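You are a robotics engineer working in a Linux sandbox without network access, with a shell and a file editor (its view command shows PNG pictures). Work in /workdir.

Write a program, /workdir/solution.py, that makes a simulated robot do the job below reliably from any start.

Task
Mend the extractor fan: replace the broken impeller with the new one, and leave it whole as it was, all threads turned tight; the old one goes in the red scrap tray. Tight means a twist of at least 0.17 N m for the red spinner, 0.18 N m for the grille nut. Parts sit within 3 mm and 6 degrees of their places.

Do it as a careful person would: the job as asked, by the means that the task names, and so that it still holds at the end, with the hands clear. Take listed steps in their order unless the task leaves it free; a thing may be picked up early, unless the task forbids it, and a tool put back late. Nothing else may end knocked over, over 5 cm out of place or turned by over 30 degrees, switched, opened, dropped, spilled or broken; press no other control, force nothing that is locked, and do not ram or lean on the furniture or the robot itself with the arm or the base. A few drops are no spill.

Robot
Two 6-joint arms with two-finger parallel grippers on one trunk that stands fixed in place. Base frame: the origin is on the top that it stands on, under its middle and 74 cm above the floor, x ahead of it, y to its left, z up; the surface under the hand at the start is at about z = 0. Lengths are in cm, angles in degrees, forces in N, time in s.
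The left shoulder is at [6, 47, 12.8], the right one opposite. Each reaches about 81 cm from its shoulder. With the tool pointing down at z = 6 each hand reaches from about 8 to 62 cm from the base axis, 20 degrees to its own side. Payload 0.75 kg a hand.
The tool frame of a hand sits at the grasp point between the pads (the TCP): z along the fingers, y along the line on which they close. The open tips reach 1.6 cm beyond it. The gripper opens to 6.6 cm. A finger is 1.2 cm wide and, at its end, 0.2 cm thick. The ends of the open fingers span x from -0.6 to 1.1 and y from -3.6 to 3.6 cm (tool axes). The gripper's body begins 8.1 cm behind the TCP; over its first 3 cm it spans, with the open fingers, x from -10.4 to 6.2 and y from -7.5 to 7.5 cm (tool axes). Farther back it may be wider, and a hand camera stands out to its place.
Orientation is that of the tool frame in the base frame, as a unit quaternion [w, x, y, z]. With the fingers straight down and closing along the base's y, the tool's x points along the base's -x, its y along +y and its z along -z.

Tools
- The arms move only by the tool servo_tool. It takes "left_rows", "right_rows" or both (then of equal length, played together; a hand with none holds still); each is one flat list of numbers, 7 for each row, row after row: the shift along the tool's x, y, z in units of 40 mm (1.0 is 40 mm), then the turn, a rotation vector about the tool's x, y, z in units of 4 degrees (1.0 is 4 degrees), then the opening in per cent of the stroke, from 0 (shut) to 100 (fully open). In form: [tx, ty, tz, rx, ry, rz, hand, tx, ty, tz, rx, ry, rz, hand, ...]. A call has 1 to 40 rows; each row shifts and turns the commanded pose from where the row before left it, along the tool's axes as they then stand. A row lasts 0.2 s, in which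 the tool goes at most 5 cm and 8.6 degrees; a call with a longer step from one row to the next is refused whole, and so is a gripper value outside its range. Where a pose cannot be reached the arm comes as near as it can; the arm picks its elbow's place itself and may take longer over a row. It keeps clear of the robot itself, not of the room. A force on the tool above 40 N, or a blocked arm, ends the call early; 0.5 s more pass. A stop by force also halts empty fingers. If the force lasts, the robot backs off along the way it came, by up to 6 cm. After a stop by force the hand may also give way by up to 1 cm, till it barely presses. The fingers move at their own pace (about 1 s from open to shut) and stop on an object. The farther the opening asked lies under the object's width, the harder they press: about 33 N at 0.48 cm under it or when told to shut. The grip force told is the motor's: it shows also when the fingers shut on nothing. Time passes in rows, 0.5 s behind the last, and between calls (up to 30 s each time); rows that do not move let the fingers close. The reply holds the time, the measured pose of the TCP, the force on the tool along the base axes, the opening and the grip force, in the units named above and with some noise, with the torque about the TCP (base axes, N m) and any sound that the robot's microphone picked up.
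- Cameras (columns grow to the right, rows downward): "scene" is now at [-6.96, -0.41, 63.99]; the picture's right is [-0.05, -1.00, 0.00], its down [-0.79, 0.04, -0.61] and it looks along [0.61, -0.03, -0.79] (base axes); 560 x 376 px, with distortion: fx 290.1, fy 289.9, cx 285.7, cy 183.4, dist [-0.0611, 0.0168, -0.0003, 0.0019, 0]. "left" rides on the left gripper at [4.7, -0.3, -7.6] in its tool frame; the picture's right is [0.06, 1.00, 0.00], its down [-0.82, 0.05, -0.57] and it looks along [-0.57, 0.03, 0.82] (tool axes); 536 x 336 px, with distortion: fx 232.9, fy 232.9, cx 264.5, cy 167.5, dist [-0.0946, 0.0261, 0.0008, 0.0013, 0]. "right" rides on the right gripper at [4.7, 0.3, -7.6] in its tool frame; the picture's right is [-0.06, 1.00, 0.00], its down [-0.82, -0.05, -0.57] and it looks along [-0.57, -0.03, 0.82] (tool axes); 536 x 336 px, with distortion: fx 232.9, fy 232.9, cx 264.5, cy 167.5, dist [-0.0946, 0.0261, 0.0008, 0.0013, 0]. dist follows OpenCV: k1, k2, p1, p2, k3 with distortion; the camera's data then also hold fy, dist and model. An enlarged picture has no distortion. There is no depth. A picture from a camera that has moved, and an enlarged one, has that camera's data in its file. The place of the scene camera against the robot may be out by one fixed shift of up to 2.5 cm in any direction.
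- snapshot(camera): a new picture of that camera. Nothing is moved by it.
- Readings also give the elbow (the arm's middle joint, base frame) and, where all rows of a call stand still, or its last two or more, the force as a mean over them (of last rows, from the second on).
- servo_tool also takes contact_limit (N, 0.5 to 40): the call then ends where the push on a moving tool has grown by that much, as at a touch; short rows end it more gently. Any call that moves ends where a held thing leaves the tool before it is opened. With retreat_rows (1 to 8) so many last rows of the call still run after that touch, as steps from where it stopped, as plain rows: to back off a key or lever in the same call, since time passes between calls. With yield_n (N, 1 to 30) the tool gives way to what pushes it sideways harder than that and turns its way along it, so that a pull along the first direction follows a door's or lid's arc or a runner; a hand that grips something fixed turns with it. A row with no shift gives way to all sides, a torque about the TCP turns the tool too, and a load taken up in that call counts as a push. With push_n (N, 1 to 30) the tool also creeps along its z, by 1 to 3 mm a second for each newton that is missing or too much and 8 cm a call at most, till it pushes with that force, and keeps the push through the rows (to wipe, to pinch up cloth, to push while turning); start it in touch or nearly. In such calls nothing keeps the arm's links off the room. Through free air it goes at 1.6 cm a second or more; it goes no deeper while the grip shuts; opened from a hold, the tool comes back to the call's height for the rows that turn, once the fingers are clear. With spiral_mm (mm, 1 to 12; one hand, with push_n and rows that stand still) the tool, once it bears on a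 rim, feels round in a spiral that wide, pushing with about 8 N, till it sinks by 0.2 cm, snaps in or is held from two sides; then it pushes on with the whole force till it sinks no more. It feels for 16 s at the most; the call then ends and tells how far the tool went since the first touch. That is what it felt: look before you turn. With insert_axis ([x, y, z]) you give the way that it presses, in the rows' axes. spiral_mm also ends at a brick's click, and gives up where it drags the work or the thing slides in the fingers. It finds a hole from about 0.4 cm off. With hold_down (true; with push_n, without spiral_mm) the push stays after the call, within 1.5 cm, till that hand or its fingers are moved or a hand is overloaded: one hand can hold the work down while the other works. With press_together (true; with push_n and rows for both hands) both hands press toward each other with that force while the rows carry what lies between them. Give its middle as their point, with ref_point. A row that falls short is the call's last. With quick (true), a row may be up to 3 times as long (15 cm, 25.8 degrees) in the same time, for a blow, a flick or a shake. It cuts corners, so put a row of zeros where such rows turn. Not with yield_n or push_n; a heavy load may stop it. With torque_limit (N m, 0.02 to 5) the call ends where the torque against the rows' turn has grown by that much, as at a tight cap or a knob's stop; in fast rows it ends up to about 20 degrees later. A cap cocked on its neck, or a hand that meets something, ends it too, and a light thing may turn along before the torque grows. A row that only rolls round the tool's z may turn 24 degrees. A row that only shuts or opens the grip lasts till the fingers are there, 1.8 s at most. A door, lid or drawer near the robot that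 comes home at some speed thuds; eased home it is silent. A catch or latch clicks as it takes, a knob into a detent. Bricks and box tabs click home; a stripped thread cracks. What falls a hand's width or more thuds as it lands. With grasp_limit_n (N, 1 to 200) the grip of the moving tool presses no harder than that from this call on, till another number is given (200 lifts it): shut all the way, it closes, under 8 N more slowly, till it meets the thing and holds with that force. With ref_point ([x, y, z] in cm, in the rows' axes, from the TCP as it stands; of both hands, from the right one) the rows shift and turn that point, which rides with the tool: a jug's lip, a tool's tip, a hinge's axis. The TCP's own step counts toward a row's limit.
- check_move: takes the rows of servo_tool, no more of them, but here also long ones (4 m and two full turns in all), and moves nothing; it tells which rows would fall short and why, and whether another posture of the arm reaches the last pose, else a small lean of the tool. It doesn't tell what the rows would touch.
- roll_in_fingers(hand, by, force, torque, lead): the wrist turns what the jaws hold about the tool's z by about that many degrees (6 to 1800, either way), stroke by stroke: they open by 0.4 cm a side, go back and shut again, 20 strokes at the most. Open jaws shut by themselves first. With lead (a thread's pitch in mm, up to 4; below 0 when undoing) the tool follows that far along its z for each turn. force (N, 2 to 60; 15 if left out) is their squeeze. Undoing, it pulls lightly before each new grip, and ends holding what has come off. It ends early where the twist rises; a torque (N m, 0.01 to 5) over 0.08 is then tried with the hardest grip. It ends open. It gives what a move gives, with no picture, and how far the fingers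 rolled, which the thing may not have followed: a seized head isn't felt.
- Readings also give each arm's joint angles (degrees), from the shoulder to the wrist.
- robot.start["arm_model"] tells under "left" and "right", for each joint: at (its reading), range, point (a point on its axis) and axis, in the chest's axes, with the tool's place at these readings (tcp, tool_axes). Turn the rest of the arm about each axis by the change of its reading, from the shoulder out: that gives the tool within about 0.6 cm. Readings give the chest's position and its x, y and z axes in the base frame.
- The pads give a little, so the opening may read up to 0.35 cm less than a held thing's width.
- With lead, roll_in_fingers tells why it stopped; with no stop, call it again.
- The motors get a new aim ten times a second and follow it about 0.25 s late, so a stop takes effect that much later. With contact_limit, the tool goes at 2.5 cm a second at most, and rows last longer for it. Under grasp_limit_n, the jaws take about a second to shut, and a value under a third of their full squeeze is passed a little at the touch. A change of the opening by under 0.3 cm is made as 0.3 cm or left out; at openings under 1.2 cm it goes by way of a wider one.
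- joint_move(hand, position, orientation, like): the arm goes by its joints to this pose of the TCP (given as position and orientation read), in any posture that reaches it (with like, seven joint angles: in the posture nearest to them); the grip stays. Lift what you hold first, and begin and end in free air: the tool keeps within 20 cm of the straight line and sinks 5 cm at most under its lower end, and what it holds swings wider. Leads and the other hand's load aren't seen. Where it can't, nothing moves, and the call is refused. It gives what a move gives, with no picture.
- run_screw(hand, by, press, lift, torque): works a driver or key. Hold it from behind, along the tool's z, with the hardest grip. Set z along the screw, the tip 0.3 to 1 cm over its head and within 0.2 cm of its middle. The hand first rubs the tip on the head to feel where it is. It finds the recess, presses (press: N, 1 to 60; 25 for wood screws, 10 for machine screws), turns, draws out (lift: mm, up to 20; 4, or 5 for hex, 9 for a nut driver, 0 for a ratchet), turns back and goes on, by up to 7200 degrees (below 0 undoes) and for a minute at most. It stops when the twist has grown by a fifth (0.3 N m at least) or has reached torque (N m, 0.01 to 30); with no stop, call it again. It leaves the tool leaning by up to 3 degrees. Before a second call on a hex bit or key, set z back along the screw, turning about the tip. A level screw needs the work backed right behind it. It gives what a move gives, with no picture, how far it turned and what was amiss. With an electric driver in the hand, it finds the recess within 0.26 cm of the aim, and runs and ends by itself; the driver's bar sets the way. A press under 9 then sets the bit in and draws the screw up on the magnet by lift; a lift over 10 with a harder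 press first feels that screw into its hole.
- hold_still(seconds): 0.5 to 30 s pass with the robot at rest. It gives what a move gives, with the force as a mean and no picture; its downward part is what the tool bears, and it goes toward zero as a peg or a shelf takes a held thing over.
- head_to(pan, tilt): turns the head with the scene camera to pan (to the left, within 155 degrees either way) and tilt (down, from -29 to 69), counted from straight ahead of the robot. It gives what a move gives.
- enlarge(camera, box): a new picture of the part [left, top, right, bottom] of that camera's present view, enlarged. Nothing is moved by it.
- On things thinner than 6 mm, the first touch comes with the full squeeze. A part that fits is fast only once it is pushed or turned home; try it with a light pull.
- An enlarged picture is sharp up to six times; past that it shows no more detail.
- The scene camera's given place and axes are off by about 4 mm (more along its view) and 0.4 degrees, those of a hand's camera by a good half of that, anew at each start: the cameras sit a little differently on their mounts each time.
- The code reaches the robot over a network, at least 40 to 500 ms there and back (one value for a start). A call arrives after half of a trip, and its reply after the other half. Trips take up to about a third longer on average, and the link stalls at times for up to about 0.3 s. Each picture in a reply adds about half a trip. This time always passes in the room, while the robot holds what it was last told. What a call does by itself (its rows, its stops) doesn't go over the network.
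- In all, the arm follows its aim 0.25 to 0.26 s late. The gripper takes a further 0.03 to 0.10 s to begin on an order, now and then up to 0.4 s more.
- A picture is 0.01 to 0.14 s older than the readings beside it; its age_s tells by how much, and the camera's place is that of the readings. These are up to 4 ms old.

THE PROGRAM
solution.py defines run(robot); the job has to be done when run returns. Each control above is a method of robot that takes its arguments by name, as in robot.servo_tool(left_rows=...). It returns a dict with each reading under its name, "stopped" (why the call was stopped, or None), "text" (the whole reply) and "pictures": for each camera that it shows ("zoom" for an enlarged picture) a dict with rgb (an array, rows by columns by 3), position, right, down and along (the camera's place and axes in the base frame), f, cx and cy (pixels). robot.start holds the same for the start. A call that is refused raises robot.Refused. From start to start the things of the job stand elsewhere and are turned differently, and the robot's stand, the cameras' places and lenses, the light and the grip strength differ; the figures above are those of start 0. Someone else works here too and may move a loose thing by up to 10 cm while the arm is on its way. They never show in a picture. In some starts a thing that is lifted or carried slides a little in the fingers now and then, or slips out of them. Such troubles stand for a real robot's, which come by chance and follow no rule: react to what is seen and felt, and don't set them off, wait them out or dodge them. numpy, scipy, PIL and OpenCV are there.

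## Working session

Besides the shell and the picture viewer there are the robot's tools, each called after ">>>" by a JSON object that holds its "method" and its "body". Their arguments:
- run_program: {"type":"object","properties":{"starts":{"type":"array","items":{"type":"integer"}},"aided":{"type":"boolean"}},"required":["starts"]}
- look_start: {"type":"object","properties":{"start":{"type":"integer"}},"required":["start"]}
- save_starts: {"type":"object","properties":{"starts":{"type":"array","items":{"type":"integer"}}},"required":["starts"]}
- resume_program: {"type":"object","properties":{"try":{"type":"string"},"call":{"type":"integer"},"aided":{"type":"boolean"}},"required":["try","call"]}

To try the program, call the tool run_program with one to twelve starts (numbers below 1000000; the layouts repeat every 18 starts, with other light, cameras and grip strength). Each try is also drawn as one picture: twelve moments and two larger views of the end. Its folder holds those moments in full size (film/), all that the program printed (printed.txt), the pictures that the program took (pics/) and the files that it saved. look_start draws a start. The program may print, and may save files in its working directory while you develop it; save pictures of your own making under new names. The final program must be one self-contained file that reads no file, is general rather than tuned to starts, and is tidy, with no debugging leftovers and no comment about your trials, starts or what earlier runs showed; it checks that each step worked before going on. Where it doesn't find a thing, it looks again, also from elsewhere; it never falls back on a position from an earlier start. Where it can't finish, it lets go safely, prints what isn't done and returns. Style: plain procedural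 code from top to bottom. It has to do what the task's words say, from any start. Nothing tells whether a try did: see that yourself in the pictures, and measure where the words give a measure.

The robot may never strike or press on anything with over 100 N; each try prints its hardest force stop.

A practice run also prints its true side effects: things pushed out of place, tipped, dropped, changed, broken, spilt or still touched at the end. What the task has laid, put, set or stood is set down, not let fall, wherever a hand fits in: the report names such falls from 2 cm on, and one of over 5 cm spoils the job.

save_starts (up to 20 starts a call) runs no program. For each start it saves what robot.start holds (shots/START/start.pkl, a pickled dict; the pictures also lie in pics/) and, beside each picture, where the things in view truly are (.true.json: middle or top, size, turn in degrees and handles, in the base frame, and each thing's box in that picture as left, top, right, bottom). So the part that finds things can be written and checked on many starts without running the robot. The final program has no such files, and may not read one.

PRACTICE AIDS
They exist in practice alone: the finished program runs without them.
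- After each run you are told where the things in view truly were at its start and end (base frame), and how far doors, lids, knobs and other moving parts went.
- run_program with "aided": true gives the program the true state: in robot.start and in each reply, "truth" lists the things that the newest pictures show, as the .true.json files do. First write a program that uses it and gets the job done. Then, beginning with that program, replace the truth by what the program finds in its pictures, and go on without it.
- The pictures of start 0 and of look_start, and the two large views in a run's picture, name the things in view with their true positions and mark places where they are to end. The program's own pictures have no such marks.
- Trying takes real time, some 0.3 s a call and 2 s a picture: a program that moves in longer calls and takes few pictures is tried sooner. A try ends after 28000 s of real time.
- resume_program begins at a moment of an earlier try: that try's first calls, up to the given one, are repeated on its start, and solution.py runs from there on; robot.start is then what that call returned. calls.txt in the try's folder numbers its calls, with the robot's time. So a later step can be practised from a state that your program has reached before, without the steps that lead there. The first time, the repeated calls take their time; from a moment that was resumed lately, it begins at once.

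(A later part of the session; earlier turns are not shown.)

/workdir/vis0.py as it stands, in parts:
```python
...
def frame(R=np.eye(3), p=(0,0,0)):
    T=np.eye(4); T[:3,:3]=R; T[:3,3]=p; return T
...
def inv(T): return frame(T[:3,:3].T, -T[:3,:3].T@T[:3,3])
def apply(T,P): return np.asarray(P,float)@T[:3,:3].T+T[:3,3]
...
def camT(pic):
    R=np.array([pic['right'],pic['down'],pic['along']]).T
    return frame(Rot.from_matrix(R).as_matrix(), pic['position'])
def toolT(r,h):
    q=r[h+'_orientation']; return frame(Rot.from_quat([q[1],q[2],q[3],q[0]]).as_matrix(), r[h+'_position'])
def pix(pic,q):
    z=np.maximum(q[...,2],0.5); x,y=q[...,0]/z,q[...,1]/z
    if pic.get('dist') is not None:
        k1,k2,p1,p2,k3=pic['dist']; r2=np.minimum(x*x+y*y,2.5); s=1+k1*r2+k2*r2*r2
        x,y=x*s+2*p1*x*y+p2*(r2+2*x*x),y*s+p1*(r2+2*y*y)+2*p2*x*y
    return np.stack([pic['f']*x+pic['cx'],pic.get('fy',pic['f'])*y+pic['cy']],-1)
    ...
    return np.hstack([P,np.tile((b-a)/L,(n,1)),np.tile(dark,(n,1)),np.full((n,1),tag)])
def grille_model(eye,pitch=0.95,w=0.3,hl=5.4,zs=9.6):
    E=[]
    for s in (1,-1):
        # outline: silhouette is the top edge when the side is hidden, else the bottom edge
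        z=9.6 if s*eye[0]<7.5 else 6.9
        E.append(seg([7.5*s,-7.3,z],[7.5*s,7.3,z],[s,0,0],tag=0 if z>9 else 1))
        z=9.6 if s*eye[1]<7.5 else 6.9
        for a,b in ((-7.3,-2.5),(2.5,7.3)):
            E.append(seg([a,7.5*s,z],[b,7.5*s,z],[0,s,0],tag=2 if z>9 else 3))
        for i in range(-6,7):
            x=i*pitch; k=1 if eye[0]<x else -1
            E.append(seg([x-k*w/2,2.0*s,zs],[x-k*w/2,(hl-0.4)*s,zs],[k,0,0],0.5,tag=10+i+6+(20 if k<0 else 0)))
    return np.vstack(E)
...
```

```bash
cd /workdir; sed -i 's/pitch=0.95,w=0.3,hl=5.4,zs=9.6/pitch=0.9356,w=0.311,hl=5.4,zs=9.59/; s/else 6.9/else 6.8/' vis0.py; python3 cal1.py | tail -8 | cut -c1-100; cat > cal3.py <<'EOF'
from vis0 import *
import pickle
from scipy.optimize import least_squares
np.set_printoptions(suppress=True,linewidth=200,precision=2)
out=pickle.load(open('tmp/cal1.pkl','rb'))
IDX=[0,1,3,4,5,6]
def chain(am,q):
    T=np.eye(4); ax=[];pt=[]
    for j in IDX:
        a=np.array(am['axis'][j]); a/=np.linalg.norm(a); p=np.array(am['point'][j])+[0,0,12.81]
        ax.append(T[:3,:3]@a); pt.append(apply(T,p))
        R=Rot.from_rotvec(a*np.radians(q[j]-am['at'][j])).as_matrix(); T=T@frame(R,p-R@p)
    return np.array(ax),np.array(pt),T@frame(Rot.from_matrix(np.array(am['tool_axes']).T).as_matrix(),np.array(am['tcp'])+[0,0,12.81])
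def logT(Tt,T): return np.r_[Tt[:3,3]-T[:3,3],np.degrees(Rot.from_matrix(Tt[:3,:3]@T[:3,:3].T).as_rotvec())]
if __name__=='__main__':
  for st,(AM,res) in out.items():
    for h in ('left','right'):
        V=[e for e in res if e['h']==h and e['kind']=='view']
        if not V: continue
        print(st,h)
        Y=[];Q=[]
        for e in V:
            q=e['r'][h+'_joint angles']; ax,pt,Tf=chain(AM[h],q); T=e['T']
            J=np.vstack([np.cross(ax,T[:3,3]-pt).T*np.pi/180,ax.T]); y=logT(e['Tt'],T)
            e['J']=J;e['y']=y; Y.append(np.r_[y,np.linalg.solve(J,y),logT(Tf,T)[:3]]); Q.append(np.array(q)[IDX])
        Y=np.array(Y); print(' err mean',Y[:,:6].mean(0),'sd',Y[:,:6].std(0)); print(' dq mean',Y[:,6:12].mean(0),'sd',Y[:,6:12].std(0),' fk',Y[:,12:].mean(0),Y[:,12:].std(0))
        Q=np.array(Q); S=np.sign(np.diff(Q,axis=0,prepend=Q[:1]))
        W=np.array([10,10,10,4,4,4.])
        for name in ('off+cam+fan','+backlash','+sag'):
            A=[]
            for e,s in zip(V,S):
                T=e['T']; R=T[:3,:3]; p=T[:3,3]-e['F'][:3,3]
                cam=np.block([[R,np.zeros((3,3))],[np.zeros((3,3)),R]])
                fan=np.zeros((6,3)); fan[0,0]=fan[1,1]=1; fan[5,2]=1; fan[:3,2]=np.cross([0,0,1],p)*np.pi/180
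                cols=[e['J'],cam,fan]
                if name!='off+cam+fan': cols.append(e['J']*s)
                if name=='+sag':
                    ax,pt,_=chain(AM[h],e['r'][h+'_joint angles'])
                    ms=[(0.8,(pt[1]+pt[2])/2,2),(0.8,(pt[2]+pt[4])/2,3),(0.9,(pt[4]+T[:3,3])/2,6)]
                    tau=np.array([sum(m*np.dot(ax[j],np.cross(c-pt[j],[0,0,-.0981])) for m,c,k in ms if j<k) for j in range(6)])
                    cols.append(e['J']*tau)
                A.append(np.hstack(cols)*W[:,None])
            A=np.vstack(A); y=np.hstack([e['y']*W for e in V])
            pr=np.r_[[.3]*6,[3]*3,[2]*3,[10,10,2],[.5]*12][:A.shape[1]]
            x=np.linalg.solve(A.T@A+np.diag(pr**2),A.T@y); r=(y-A@x).reshape(-1,6)/W
            print(' ',name,'res',r.std(0),'\n     off',x[:6],'cam',x[6:12],'fan',x[12:15],x[15:])
EOF
python3 cal3.py
```

```text
14 [1.   1.   0.99 1.   0.99 0.99 1.   0.99 1.   1.   1.   1.   0.99 1.
 1.   1.   1.   0.99 1.   0.99 1.   1.   1.   1.   1.   1.   0.99 0.98
 1.   0.99 0.99 0.99 1.   1.   0.99 0.99 1.   1.   0.99 1.   0.99 1.
 0.99 1.   1.   1.   0.98 1.  ]
1 [0.98 1.   1.   0.99 0.95 1.   1.   0.99 1.   0.99 1.   0.99 0.97 0.99
 0.98 0.91 0.95 0.93 0.99 0.96 0.95 0.97 0.97 0.97 0.98 0.97 0.99 0.88
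 0.98 1.   0.99 1.   1.   0.97 0.98 0.98 1.   0.96 0.97 1.   1.   0.99
 0.97 0.92 0.97 0.99 0.97 0.92]
5 left
 err mean [ 0.1   0.77 -0.12  1.1   3.14  0.61] sd [0.08 0.11 0.12 0.48 0.26 0.27]
 dq mean [-1.73  0.79 -0.78  1.9   2.78 -1.14] sd [0.25 0.37 0.56 0.25 0.41 0.27]  fk [0.   0.   0.01] [0.02 0.03 0.03]
  off+cam+fan res [0.03 0.05 0.04 0.12 0.14 0.05] 
     off [-1.8   0.64 -0.59  2.04  2.77 -0.53] cam [ 0.12  0.03  0.02  0.03 -0.3   0.02] fan [ 0.12 -0.08 -0.67] []
  +backlash res [0.04 0.05 0.04 0.11 0.13 0.04] 
     off [-1.81  0.72 -0.59  2.05  2.7  -0.53] cam [ 0.13  0.03 -0.04  0.02 -0.31  0.02] fan [ 0.09 -0.05 -0.68] [-0.   -0.05 -0.01  0.04  0.   -0.01]
  +sag res [0.04 0.05 0.03 0.11 0.14 0.04] 
     off [-1.81  1.12 -0.56  2.05  2.62 -0.58] cam [ 0.13  0.03 -0.09  0.02 -0.34  0.01] fan [ 0.07 -0.03 -0.65] [-0.01 -0.03 -0.01  0.03 -0.02 -0.01  0.   -0.06 -0.   -0.29 -0.51  0.  ]
14 left
 err mean [ 0.57  0.29 -0.73  2.41 -2.32 -3.45] sd [0.26 0.21 0.16 0.24 0.2  0.32]
 dq mean [ 0.46  1.08 -0.44 -2.99  1.   -3.25] sd [0.21 0.64 1.01 0.19 0.4  0.2 ]  fk [ 0.   -0.01  0.01] [0.03 0.02 0.03]
  off+cam+fan res [0.04 0.03 0.04 0.1  0.1  0.05] 
     off [ 0.69  0.86 -0.94 -2.97  1.6  -2.3 ] cam [-0.25  0.23  0.41 -0.13  0.03  0.05] fan [ 0.07 -0.12 -0.61] []
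  +backlash res [0.04 0.03 0.04 0.1  0.1  0.04] 
     off [ 0.69  0.94 -0.95 -2.97  1.54 -2.29] cam [-0.25  0.23  0.36 -0.12  0.02  0.05] fan [ 0.06 -0.1  -0.63] [-0.01 -0.03 -0.01  0.02  0.02 -0.01]
  +sag res [0.04 0.03 0.02 0.1  0.1  0.04] 
     off [ 0.69  1.57 -1.23 -2.97  1.52 -2.29] cam [-0.25  0.23  0.32 -0.13 -0.    0.05] fan [ 0.05 -0.06 -0.63] [-0.02 -0.   -0.01  0.01  0.02 -0.01  0.   -0.07  0.06 -0.24 -0.25  0.  ]
14 right
 err mean [ 0.06  0.08 -0.13  0.11 -1.13  4.03] sd [0.05 0.05 0.06 0.29 0.42 0.13]
 dq mean [ 0.39 -0.07  0.34 -1.07 -0.59 -3.78] sd [0.08 0.17 0.31 0.1  0.21 0.08]  fk [-0. -0. -0.] [0.03 0.02 0.03]
  off+cam+fan res [0.03 0.02 0.04 0.1  0.08 0.06] 
     off [ 0.33 -0.11 -0.2  -1.02 -0.03 -3.96] cam [ 0.01 -0.02  0.31  0.03 -0.09 -0.09] fan [ 0.    0.04 -0.24] []
  +backlash res [0.03 0.02 0.04 0.1  0.08 0.06] 
     off [ 0.33 -0.11 -0.19 -1.02 -0.03 -3.96] cam [ 0.01 -0.02  0.31  0.03 -0.09 -0.09] fan [ 0.    0.04 -0.24] [-0.   -0.   -0.   -0.    0.    0.01]
  +sag res [0.03 0.02 0.03 0.09 0.07 0.06] 
     off [ 0.33  0.4  -0.15 -1.02 -0.06 -3.97] cam [ 0.01 -0.02  0.28  0.02 -0.11 -0.09] fan [-0.01  0.02 -0.24] [-0.    0.01 -0.   -0.01  0.    0.01  0.   -0.06 -0.02 -0.19 -0.23  0.  ]
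1 left
 err mean [ 0.1  -0.12  0.23  2.   -3.96 -2.12] sd [0.27 0.23 0.13 0.34 0.11 0.34]
 dq mean [ 1.69  0.49 -1.34 -4.46  0.74 -0.9 ] sd [0.3  0.43 0.7  0.17 0.27 0.32]  fk [0.01 0.01 0.  ] [0.02 0.02 0.03]
  off+cam+fan res [0.03 0.03 0.05 0.08 0.11 0.04] 
     off [ 1.73  0.56 -0.38 -4.41 -0.39 -1.13] cam [ 0.31  0.26 -0.56 -0.13  0.14  0.02] fan [ 0.04 -0.1   0.27] []
  +backlash res [0.03 0.03 0.04 0.08 0.11 0.04] 
     off [ 1.73  0.56 -0.34 -4.41 -0.42 -1.14] cam [ 0.31  0.26 -0.58 -0.12  0.15  0.02] fan [ 0.04 -0.1   0.28] [ 0.   -0.02 -0.03  0.01 -0.02  0.  ]
  +sag res [0.03 0.03 0.04 0.08 0.11 0.04] 
     off [ 1.73  0.86 -0.61 -4.42 -0.44 -1.14] cam [ 0.31  0.26 -0.6  -0.12  0.15  0.02] fan [ 0.03 -0.09  0.28] [ 0.   -0.01 -0.04 -0.   -0.02  0.01  0.   -0.03  0.07 -0.29  0.01  0.  ]
1 right
 err mean [-0.07 -0.09  0.12 -0.04  0.24  0.54] sd [0.06 0.1  0.04 0.13 0.14 0.07]
 dq mean [-0.06 -0.13 -0.02  0.22  0.32 -0.57] sd [0.09 0.42 0.75 0.15 0.45 0.12]  fk [ 0.   -0.    0.01] [0.02 0.02 0.03]
  off+cam+fan res [0.02 0.02 0.04 0.11 0.12 0.05] 
     off [-0.16 -0.14 -0.05  0.27  0.34 -0.54] cam [ 0.12  0.07  0.03  0.09 -0.05 -0.01] fan [0.02 0.02 0.11] []
  +backlash res [0.02 0.02 0.04 0.1  0.12 0.05] 
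     off [-0.17 -0.11 -0.11  0.28  0.38 -0.54] cam [ 0.12  0.07  0.04  0.09 -0.06 -0.01] fan [0.01 0.02 0.11] [-0.01 -0.01  0.   -0.03 -0.01 -0.01]
  +sag res [0.02 0.02 0.04 0.1  0.12 0.05] 
     off [-0.17  0.14  1.01  0.29  0.4  -0.53] cam [ 0.12  0.06  0.05  0.09 -0.07 -0.01] fan [0.01 0.01 0.12] [-0.01 -0.01  0.01 -0.02 -0.02 -0.01  0.   -0.03 -0.31  0.17  0.19 -0.  ]
```

```bash
cd /workdir
cat > tips.py <<'EOF'
from vis0 import *
import pickle
from PIL import Image
np.set_printoptions(suppress=True,linewidth=200,precision=2)
ims=[]
for st in (5,14,1):
    s,L=pickle.load(open(f'runs/004_start{st}/log.pkl','rb'))
    for h in ('left','right'):
        V=[(r,sn['pictures'][h]) for hh,k,r,sn in L if hh==h and k=='view']
        if not V: continue
        r,pic=V[0]; X=inv(toolT(r,h))@camT(pic); print(st,h,X[:3,3],X[:3,2],X[:3,0],r[h+'_finger_gap'])
        m=np.percentile(np.array([p['rgb'] for _,p in V]),80,axis=0).astype(np.uint8)
        m=(255*(m/255.)**0.5).astype(np.uint8)
        big=cv2.resize(m[100:180,160:380],None,fx=4,fy=4,interpolation=cv2.INTER_CUBIC)
        for sy in (-1,1):
            for x in (-0.6,0,0.6):
                u=pix(pic,apply(inv(X),[x,sy*3.295,1.6])); cv2.circle(big,(int((u[0]-160+.5)*4),int((u[1]-100+.5)*4)),2,(255,0,0),-1)
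            u=pix(pic,apply(inv(X),[0,sy*3.295,0])); cv2.circle(big,(int((u[0]-160+.5)*4),int((u[1]-100+.5)*4)),2,(0,255,0),-1)
        ims.append(big)
ims.append(ims[0]*0)
Image.fromarray(np.vstack([np.hstack(ims[i*2:i*2+2]) for i in range(3)])).save('tmp/a.png')
for st in range(0,18,3):
    s=pickle.load(open(f'shots/{st}/start.pkl','rb'))
    for h in ('left','right'):
        X=inv(toolT(s,h))@camT(s['pictures'][h]); print(st,h,X[:3,3],X[:3,2],X[:3,0],s['pictures'][h]['f'])
EOF
python3 tips.py
```

```text
5 left [ 4.66 -0.25 -7.54] [-0.57  0.03  0.82] [0.06 1.   0.  ] 6.6
14 left [ 4.72 -0.26 -7.51] [-0.57  0.03  0.82] [0.06 1.   0.  ] 6.6
14 right [ 4.69  0.31 -7.6 ] [-0.58 -0.03  0.82] [-0.06  1.   -0.  ] 6.6
1 left [ 4.68 -0.28 -7.54] [-0.57  0.03  0.82] [0.06 1.   0.  ] 6.59
1 right [ 4.68  0.29 -7.6 ] [-0.58 -0.03  0.82] [-0.06  1.   -0.  ] 6.59
0 left [ 4.65 -0.32 -7.56] [-0.57  0.03  0.82] [0.06 1.   0.  ] 232.9
0 right [ 4.7   0.3  -7.62] [-0.57 -0.03  0.82] [-0.06  1.   -0.  ] 232.9
3 left [ 4.66 -0.35 -7.51] [-0.57  0.03  0.82] [0.06 1.   0.  ] 232.9
3 right [ 4.7   0.29 -7.62] [-0.57 -0.03  0.82] [-0.06  1.   -0.  ] 232.9
6 left [ 4.77 -0.22 -7.52] [-0.57  0.03  0.82] [0.06 1.   0.  ] 232.9
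6 right [ 4.7   0.24 -7.6 ] [-0.57 -0.04  0.82] [-0.06  1.    0.  ] 232.9
9 left [ 4.72 -0.26 -7.53] [-0.58  0.03  0.82] [ 0.06  1.   -0.  ] 232.9
9 right [ 4.69  0.24 -7.61] [-0.58 -0.04  0.82] [-0.06  1.    0.  ] 232.9
12 left [ 4.64 -0.26 -7.52] [-0.58  0.03  0.82] [0.06 1.   0.  ] 232.9
12 right [ 4.74  0.29 -7.6 ] [-0.58 -0.03  0.82] [-0.06  1.   -0.  ] 232.9
15 left [ 4.75 -0.36 -7.54] [-0.58  0.03  0.82] [0.06 1.   0.  ] 232.9
15 right [ 4.65  0.27 -7.61] [-0.57 -0.03  0.82] [-0.06  1.   -0.  ] 232.9
```

View /workdir/tmp/a.png

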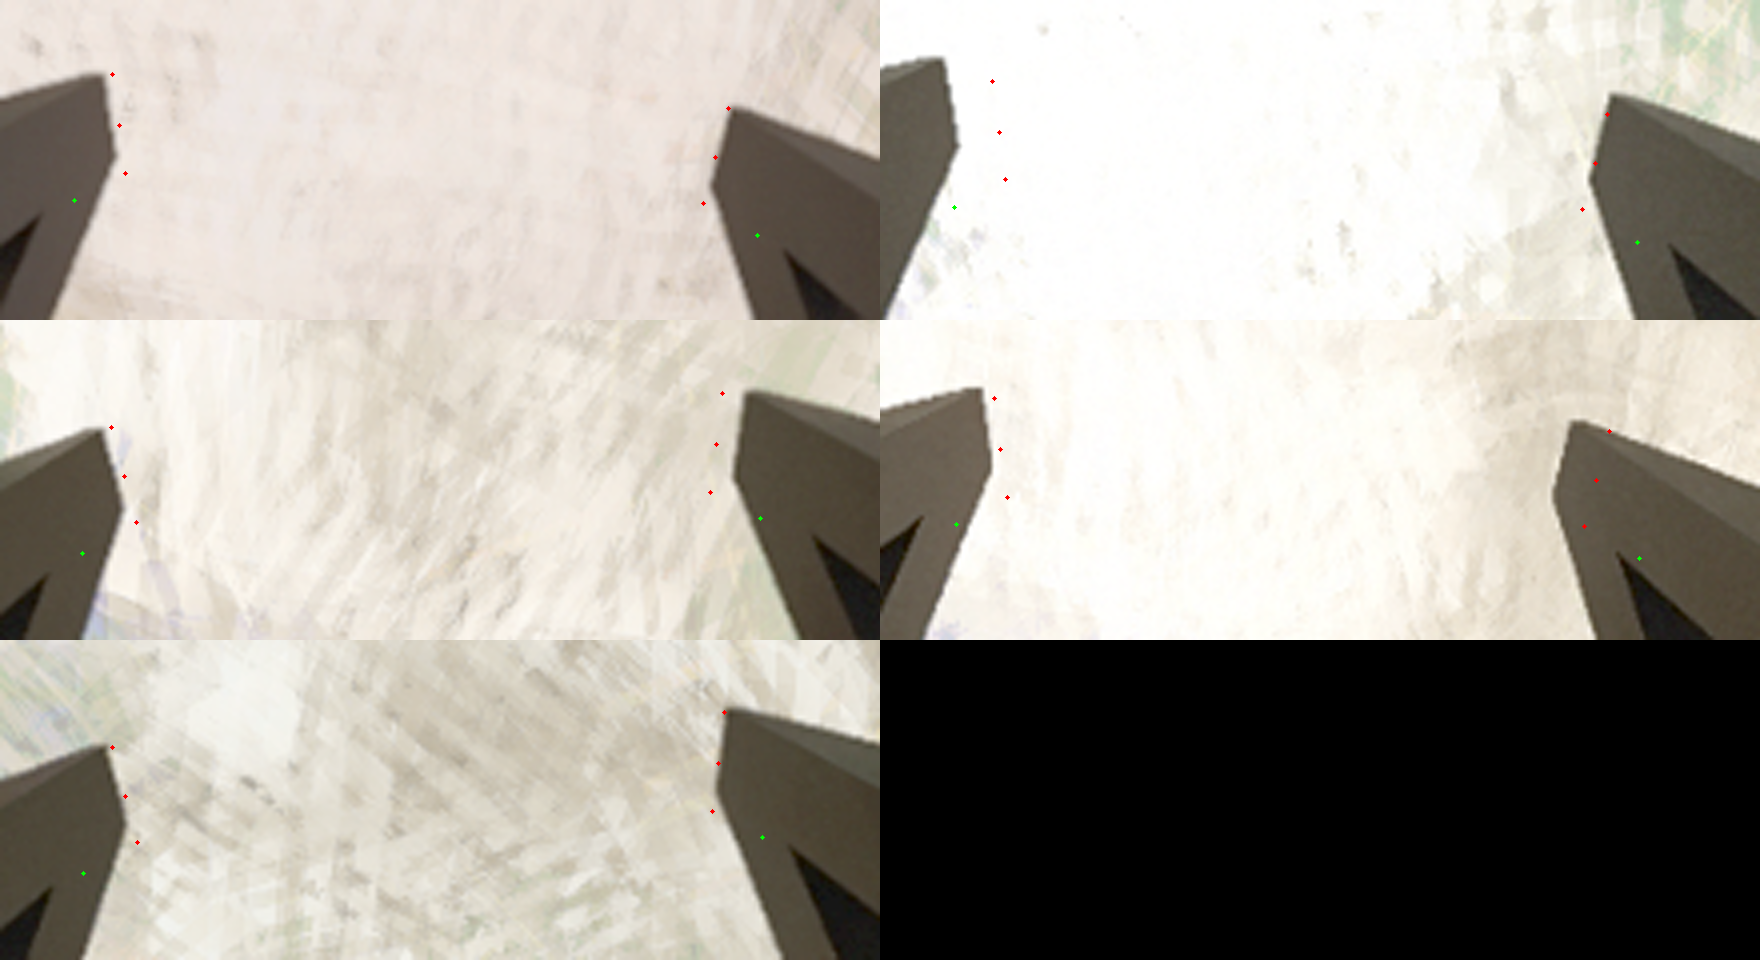

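```bash
cd /workdir
cat > solution.py <<'EOF'
import numpy as np, pickle, time
from scipy.spatial.transform import Rotation as Rot
def frame(R=np.eye(3), p=(0,0,0)):
    T=np.eye(4); T[:3,:3]=R; T[:3,3]=p; return T
def inv(T): return frame(T[:3,:3].T, -T[:3,:3].T@T[:3,3])
def apply(T,P): return np.asarray(P,float)@T[:3,:3].T+T[:3,3]
def toolT(r,h):
    q=r[h+'_orientation']; return frame(Rot.from_quat([q[1],q[2],q[3],q[0]]).as_matrix(), r[h+'_position'])
IDX=[0,1,3,4,5,6]
def chain(am,q):
    T=np.eye(4); ax=[];pt=[]
    for j,v in zip(IDX,q):
        a=np.array(am['axis'][j]); a/=np.linalg.norm(a); p=np.array(am['point'][j])+[0,0,12.81]
        ax.append(T[:3,:3]@a); pt.append(apply(T,p))
        R=Rot.from_rotvec(a*np.radians(v-am['at'][j])).as_matrix(); T=T@frame(R,p-R@p)
    T=T@frame(Rot.from_matrix(np.array(am['tool_axes']).T).as_matrix(),np.array(am['tcp'])+[0,0,12.81])
    ax=np.array(ax); return T,np.vstack([np.cross(ax,T[:3,3]-np.array(pt)).T*np.pi/180,ax.T])
def logT(Tt,T): return np.r_[Tt[:3,3]-T[:3,3],np.degrees(Rot.from_matrix(Tt[:3,:3]@T[:3,:3].T).as_rotvec())]
def ik(am,T,q):
    for i in range(30):
        T0,J=chain(am,q); q=q+np.clip(np.linalg.solve(J,logT(T,T0)),-10,10)
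    return q
def joints(am,r,h):
    q=np.array(r[h+'_joint angles'])[IDX]; T,J=chain(am,q); w=1/np.array([.012]*3+[.06]*3)
    A=np.vstack([J*w[:,None],np.eye(6)/.035]); return q+np.linalg.lstsq(A,np.r_[logT(toolT(r,h),T)*w,np.zeros(6)],rcond=None)[0]
def row(A,B,g):
    D=inv(A)@B; return [float(v) for v in np.r_[D[:3,3]/4,np.degrees(Rot.from_matrix(D[:3,:3]).as_rotvec())/4,g]]
DOWN = np.diag([-1.0, 1, -1])
def run(robot):
    r=robot.start; log=[]
    AM=r['arm_model']; H=('left','right')
    qc={h:joints(AM[h],r,h) for h in H}
    def go(tq,n=1,still=0,tag=''):
        a={}
        for h in H:
            Ts=[chain(AM[h],qc[h]+(tq[h]-qc[h])*k/n)[0] for k in range(n+1)]
            a[h+'_rows']=sum([row(A,B,100) for A,B in zip(Ts,Ts[1:])],[])+[0,0,0,0,0,0,100]*still; qc[h]=tq[h].copy()
        r=robot.servo_tool(**a)
        log.append((tag,{h:(qc[h].copy(),joints(AM[h],r,h),chain(AM[h],qc[h])[1].T@np.r_[np.array(r[h+'_wrist_force'])/100*180/np.pi,r[h+'_moment']]) for h in H},r['clock']))
    for P in ([30,14,22],[22,30,12]):
        q0={h:ik(AM[h],frame(DOWN,np.array(P)*[1,s,1]),qc[h]) for h,s in zip(H,(1,-1))}
        if P[1]==30: q0={h:ik(AM[h],frame(DOWN,np.array([20,28,14])*[1,s,1]),qc[h]) for h,s in zip(H,(1,-1))}
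        go(q0,12,2,'big')
        for v in list(range(1,11))+list(range(9,-11,-1))+list(range(-9,6)):
            go({h:q0[h]+v*np.array([.1,.1,.15,.2,.2,.2]) for h in H},1,0,'tri')
        for k in range(10):
            go({h:q0[h]+(-1)**k*np.array([1,1,1.5,2,2,2])*(1.5-k*.12) for h in H},1,1,'sq')
    pickle.dump(log,open('log.pkl','wb'))
EOF
cat > fr.py <<'EOF'
import pickle,sys,numpy as np
from PIL import Image, ImageDraw
W=Image.new('RGB',(1800,250*4),'white'); d=ImageDraw.Draw(W)
k=0
for f in sys.argv[1:]:
    L=pickle.load(open(f,'rb'))
    for h in ('left','right'):
        for j in range(6):
            x0=j*300; y0=k*250+125
            d.line([x0,y0,x0+290,y0],fill='gray')
            for s in (-1,-.5,.5,1): d.line([x0,y0-s*90,x0+290,y0-s*90],fill=(220,220,220))
            e=[l[1][h][0][j]-l[1][h][1][j] for l in L]; t=np.array([l[1][h][2][j] for l in L])
            K=np.polyfit(e,t,1)
            d.line([(x0+i*2.55,y0-v*90) for i,v in enumerate(e)],fill='blue')
            d.line([(x0+i*2.55,y0-(v/K[0])*90) for i,v in enumerate(t)],fill='red')
            d.text((x0,y0-122),f'{h} j{j} k={K[0]:.3f} b={K[1]/K[0]:.2f}',fill='black')
        k+=1
W.save('tmp/a.png')
EOF
```

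```text
(no output)
```

>>> {"method": "run_program", "body": {"starts": [14,1]}}

```text
start 14: the program crashed; ended at 46 s after 48 calls; force stops 0; side effects: none; picture: runs/005_start14/film.png
truly, at the start (base frame, cm): extractor fan housing middle [22.5, 0.6, 5.8], turned -74.0 degrees; new impeller middle [21.5, -15.0, 2.0], turned -90.0 degrees; dust filter middle [22.5, 0.6, 8.2], turned -74.0 degrees; fan grille middle [22.5, 0.6, 9.2], turned -74.0 degrees; grille nut middle [20.7, 6.7, 10.3], turned -74.0 degrees; grille nut middle [24.3, -5.5, 10.3], turned -74.0 degrees; red scrap tray top [31.9, -26.0, 1.1], turned -90.0 degrees; red scrap tray middle [31.9, -26.0, 1.8], turned -90.0 degrees; grey work board middle [26.1, 1.1, 0.8], turned -90.0 degrees; leaflet middle [52.5, 12.5, 13.3], turned -90.0 degrees
truly, at the end (base frame, cm): extractor fan housing middle [22.5, 0.6, 5.8], turned -74.0 degrees; new impeller middle [21.5, -15.0, 2.0], turned -90.0 degrees; dust filter middle [22.5, 0.6, 8.2], turned -74.0 degrees; fan grille middle [22.5, 0.6, 9.2], turned -74.0 degrees; grille nut middle [20.7, 6.7, 10.3], turned -74.0 degrees; grille nut middle [24.3, -5.5, 10.3], turned -74.0 degrees; red scrap tray top [31.9, -26.0, 1.1], turned -90.0 degrees; red scrap tray middle [31.9, -26.0, 1.8], turned -90.0 degrees; grey work board middle [26.1, 1.1, 0.8], turned -90.0 degrees; leaflet middle [52.5, 12.5, 13.3], turned -90.0 degrees; orange t-shirt middle [33.3, 53.4, 3.8], its own corners (two of the hem, then the upper outer ends) [[27.4, 52.8, 0.5], [31.7, 53.2, 0.5], [36.5, 43.3, 0.5], [28.8, 60.9, 0.7]], the middle of its top edge [42.1, 52.3, 0.5], 21% lying open; white laundry tray middle [33.0, 52.5, 2.3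], turned -90.0 degrees
Traceback (most recent call last):
  File "solution.py", line 47, in run
    go({h:q0[h]+(-1)**k*np.array([1,1,1.5,2,2,2])*(1.5-k*.12) for h in H},1,1,'sq')
    ~~^^^^^^^^^^^^^^^^^^^^^^^^^^^^^^^^^^^^^^^^^^^^^^^^^^^^^^^^^^^^^^^^^^^^^^^^^^^^^
  File "solution.py", line 38, in go
    r=robot.servo_tool(**a)
Refused: row 1 steps farther than a row can; nothing moved

start 1: the program crashed; ended at 51 s after 48 calls; force stops 0; side effects: none; picture: runs/005_start1/film.png
truly, at the start (base frame, cm): extractor fan housing middle [31.0, 0.3, 5.8], turned -75.0 degrees; new impeller middle [22.1, -14.7, 2.0], turned -91.0 degrees; dust filter middle [31.0, 0.3, 8.2], turned -75.0 degrees; fan grille middle [31.0, 0.3, 9.2], turned -75.0 degrees; grille nut middle [29.4, 6.4, 10.3], turned -75.0 degrees; grille nut middle [32.7, -5.9, 10.3], turned -75.0 degrees; red scrap tray top [32.5, -25.8, 1.1], turned -91.0 degrees; red scrap tray middle [32.5, -25.8, 1.8], turned -91.0 degrees; grey work board middle [26.8, 1.3, 0.8], turned -91.0 degrees; leaflet middle [52.5, 12.5, 13.3], turned -90.0 degrees
truly, at the end (base frame, cm): extractor fan housing middle [31.0, 0.3, 5.8], turned -75.0 degrees; new impeller middle [22.1, -14.7, 2.0], turned -91.0 degrees; dust filter middle [31.0, 0.3, 8.2], turned -75.0 degrees; fan grille middle [31.0, 0.3, 9.2], turned -75.0 degrees; grille nut middle [29.4, 6.4, 10.3], turned -75.0 degrees; grille nut middle [32.7, -5.9, 10.3], turned -75.0 degrees; red scrap tray top [32.5, -25.8, 1.1], turned -91.0 degrees; red scrap tray middle [32.5, -25.8, 1.8], turned -91.0 degrees; grey work board middle [26.8, 1.3, 0.8], turned -91.0 degrees; leaflet middle [52.5, 12.5, 13.3], turned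 -90.0 degrees; orange t-shirt middle [33.3, 53.4, 3.8], its own corners (two of the hem, then the upper outer ends) [[27.4, 52.8, 0.5], [31.7, 53.2, 0.5], [36.5, 43.3, 0.5], [28.8, 60.9, 0.7]], the middle of its top edge [42.1, 52.3, 0.5], 21% lying open; white laundry tray middle [33.0, 52.5, 2.3], turned -90.0 degrees
Traceback (most recent call last):
  File "solution.py", line 47, in run
    go({h:q0[h]+(-1)**k*np.array([1,1,1.5,2,2,2])*(1.5-k*.12) for h in H},1,1,'sq')
    ~~^^^^^^^^^^^^^^^^^^^^^^^^^^^^^^^^^^^^^^^^^^^^^^^^^^^^^^^^^^^^^^^^^^^^^^^^^^^^^
  File "solution.py", line 38, in go
    r=robot.servo_tool(**a)
Refused: row 1 steps farther than a row can; nothing moved
```

```bash
cd /workdir; python3 fr.py runs/005_start14/log.pkl runs/005_start1/log.pkl
```

```text
Traceback (most recent call last):
  File "/workdir/fr.py", line 6, in <module>
    L=pickle.load(open(f,'rb'))
                  ~~~~^^^^^^^^
FileNotFoundError: [Errno 2] No such file or directory: 'runs/005_start14/log.pkl'
```

View /workdir/tmp/a.png

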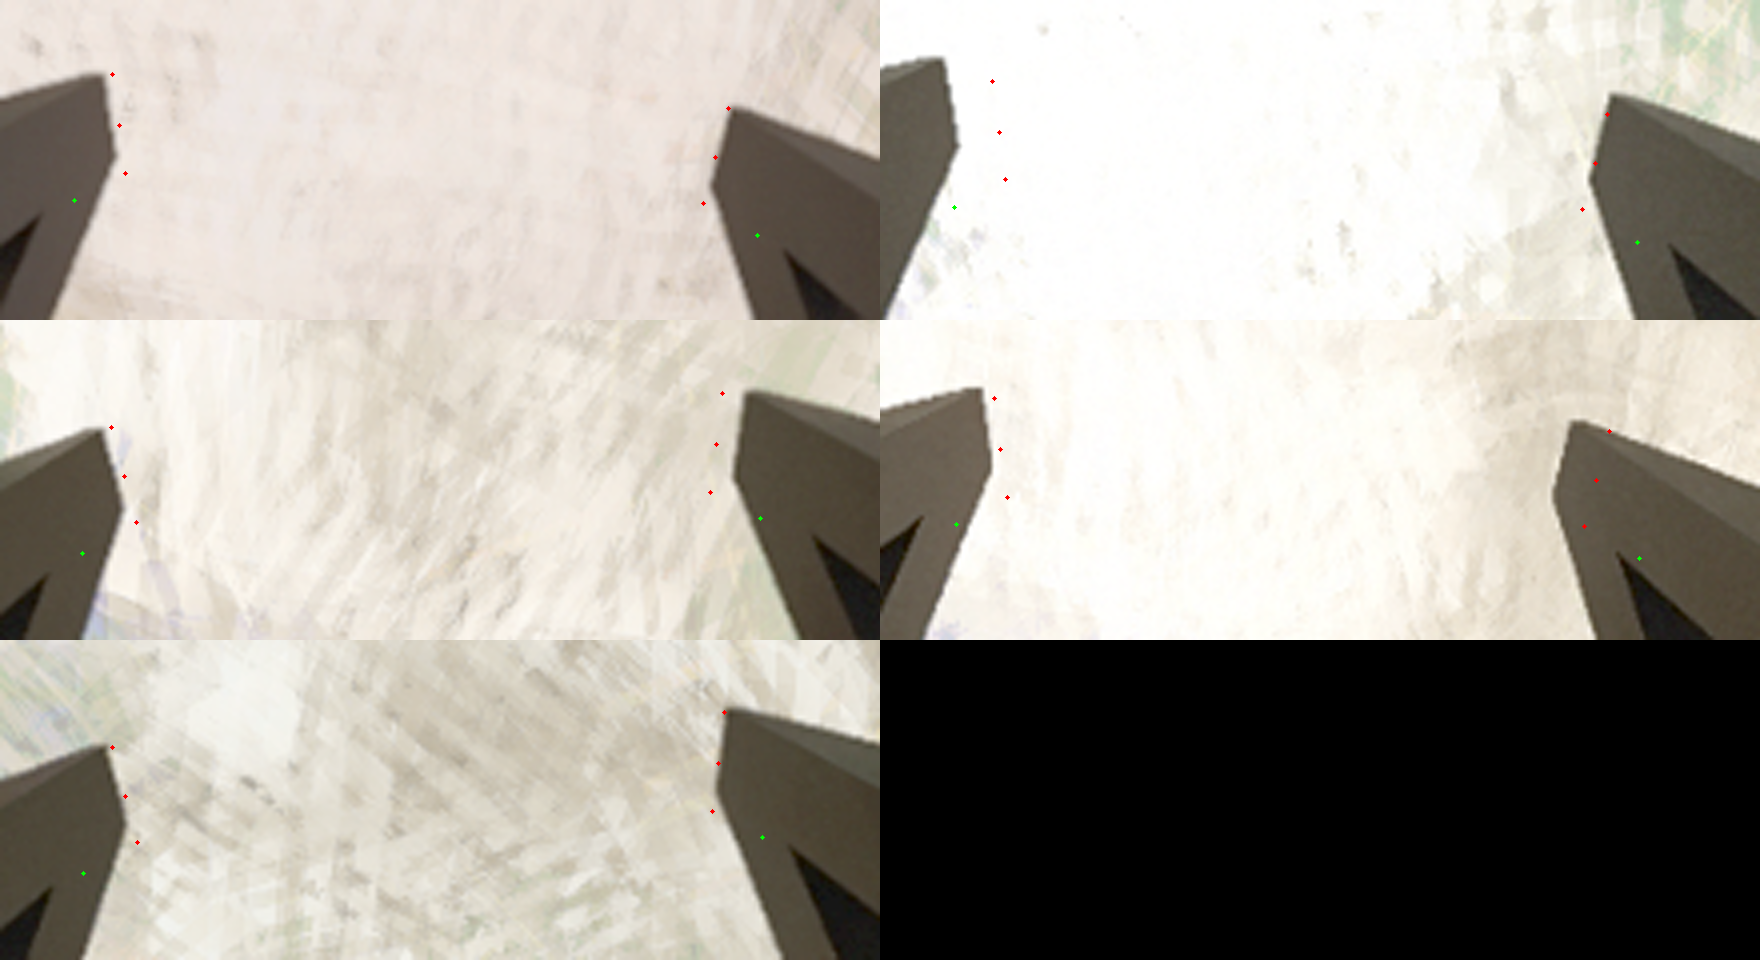

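```bash
cd /workdir; sed -i "s/(1.5-k\*.12) for h in H},1,1,'sq'/(1.5-k*.12) for h in H},3,1,'sq'/" solution.py
```

```text
(no output)
```

>>> {"method": "run_program", "body": {"starts": [14,1], "aided": true}}

```text
start 14: the program ran to its end; ended at 120 s after 112 calls; force stops 0; side effects: none; picture: runs/006_start14/film.png
truly, at the start (base frame, cm): extractor fan housing middle [22.5, 0.6, 5.8], turned -74.0 degrees; new impeller middle [21.5, -15.0, 2.0], turned -90.0 degrees; dust filter middle [22.5, 0.6, 8.2], turned -74.0 degrees; fan grille middle [22.5, 0.6, 9.2], turned -74.0 degrees; grille nut middle [20.7, 6.7, 10.3], turned -74.0 degrees; grille nut middle [24.3, -5.5, 10.3], turned -74.0 degrees; red scrap tray top [31.9, -26.0, 1.1], turned -90.0 degrees; red scrap tray middle [31.9, -26.0, 1.8], turned -90.0 degrees; grey work board middle [26.1, 1.1, 0.8], turned -90.0 degrees; leaflet middle [52.5, 12.5, 13.3], turned -90.0 degrees
truly, at the end (base frame, cm): extractor fan housing middle [22.5, 0.6, 5.8], turned -74.0 degrees; new impeller middle [21.5, -15.0, 2.0], turned -90.0 degrees; dust filter middle [22.5, 0.6, 8.2], turned -74.0 degrees; fan grille middle [22.5, 0.6, 9.2], turned -74.0 degrees; grille nut middle [20.7, 6.7, 10.3], turned -74.0 degrees; grille nut middle [24.3, -5.5, 10.3], turned -74.0 degrees; red scrap tray top [31.9, -26.0, 1.1], turned -90.0 degrees; red scrap tray middle [31.9, -26.0, 1.8], turned -90.0 degrees; orange t-shirt middle [33.3, 53.4, 3.8], its own corners (two of the hem, then the upper outer ends) [[27.4, 52.8, 0.5], [31.7, 53.2, 0.5], [36.5, 43.3, 0.5], [28.8, 60.9, 0.7]], the middle of its top edge [42.1, 52.3, 0.5], 21% lying open; white laundry tray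 middle [33.0, 52.5, 2.3], turned -90.0 degrees; grey work board middle [26.1, 1.1, 0.8], turned -90.0 degrees; leaflet middle [52.5, 12.5, 13.3], turned -90.0 degrees; purple towel middle [54.9, 48.8, 2.2], its own corners [[57.3, 59.2, 0.3], [50.3, 45.5, 0.3], [52.7, 34.6, 0.3], [63.5, 57.3, 0.3]], 23% lying open

start 1: the program ran to its end; ended at 133 s after 112 calls; force stops 0; side effects: none; picture: runs/006_start1/film.png
truly, at the start (base frame, cm): extractor fan housing middle [31.0, 0.3, 5.8], turned -75.0 degrees; new impeller middle [22.1, -14.7, 2.0], turned -91.0 degrees; dust filter middle [31.0, 0.3, 8.2], turned -75.0 degrees; fan grille middle [31.0, 0.3, 9.2], turned -75.0 degrees; grille nut middle [29.4, 6.4, 10.3], turned -75.0 degrees; grille nut middle [32.7, -5.9, 10.3], turned -75.0 degrees; red scrap tray top [32.5, -25.8, 1.1], turned -91.0 degrees; red scrap tray middle [32.5, -25.8, 1.8], turned -91.0 degrees; grey work board middle [26.8, 1.3, 0.8], turned -91.0 degrees; leaflet middle [52.5, 12.5, 13.3], turned -90.0 degrees
truly, at the end (base frame, cm): extractor fan housing middle [31.0, 0.3, 5.8], turned -75.0 degrees; new impeller middle [22.1, -14.7, 2.0], turned -91.0 degrees; dust filter middle [31.0, 0.3, 8.2], turned -75.0 degrees; fan grille middle [31.0, 0.3, 9.2], turned -75.0 degrees; grille nut middle [29.4, 6.4, 10.3], turned -75.0 degrees; grille nut middle [32.7, -5.9, 10.3], turned -75.0 degrees; red scrap tray top [32.5, -25.8, 1.1], turned -91.0 degrees; red scrap tray middle [32.5, -25.8, 1.8], turned -91.0 degrees; orange t-shirt middle [33.3, 53.4, 3.8], its own corners (two of the hem, then the upper outer ends) [[27.4, 52.8, 0.5], [31.7, 53.2, 0.5], [36.5, 43.3, 0.5], [28.8, 60.9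, 0.7]], the middle of its top edge [42.1, 52.3, 0.5], 21% lying open; white laundry tray middle [33.0, 52.5, 2.3], turned -90.0 degrees; grey work board middle [26.8, 1.3, 0.8], turned -91.0 degrees; leaflet middle [52.5, 12.5, 13.3], turned -90.0 degrees; purple towel middle [54.9, 48.8, 2.2], its own corners [[57.3, 59.2, 0.3], [50.3, 45.5, 0.3], [52.7, 34.6, 0.3], [63.5, 57.3, 0.3]], 23% lying open
```

```bash
cd /workdir; python3 fr.py runs/006_start14/log.pkl runs/006_start1/log.pkl
```

```text
(no output)
```

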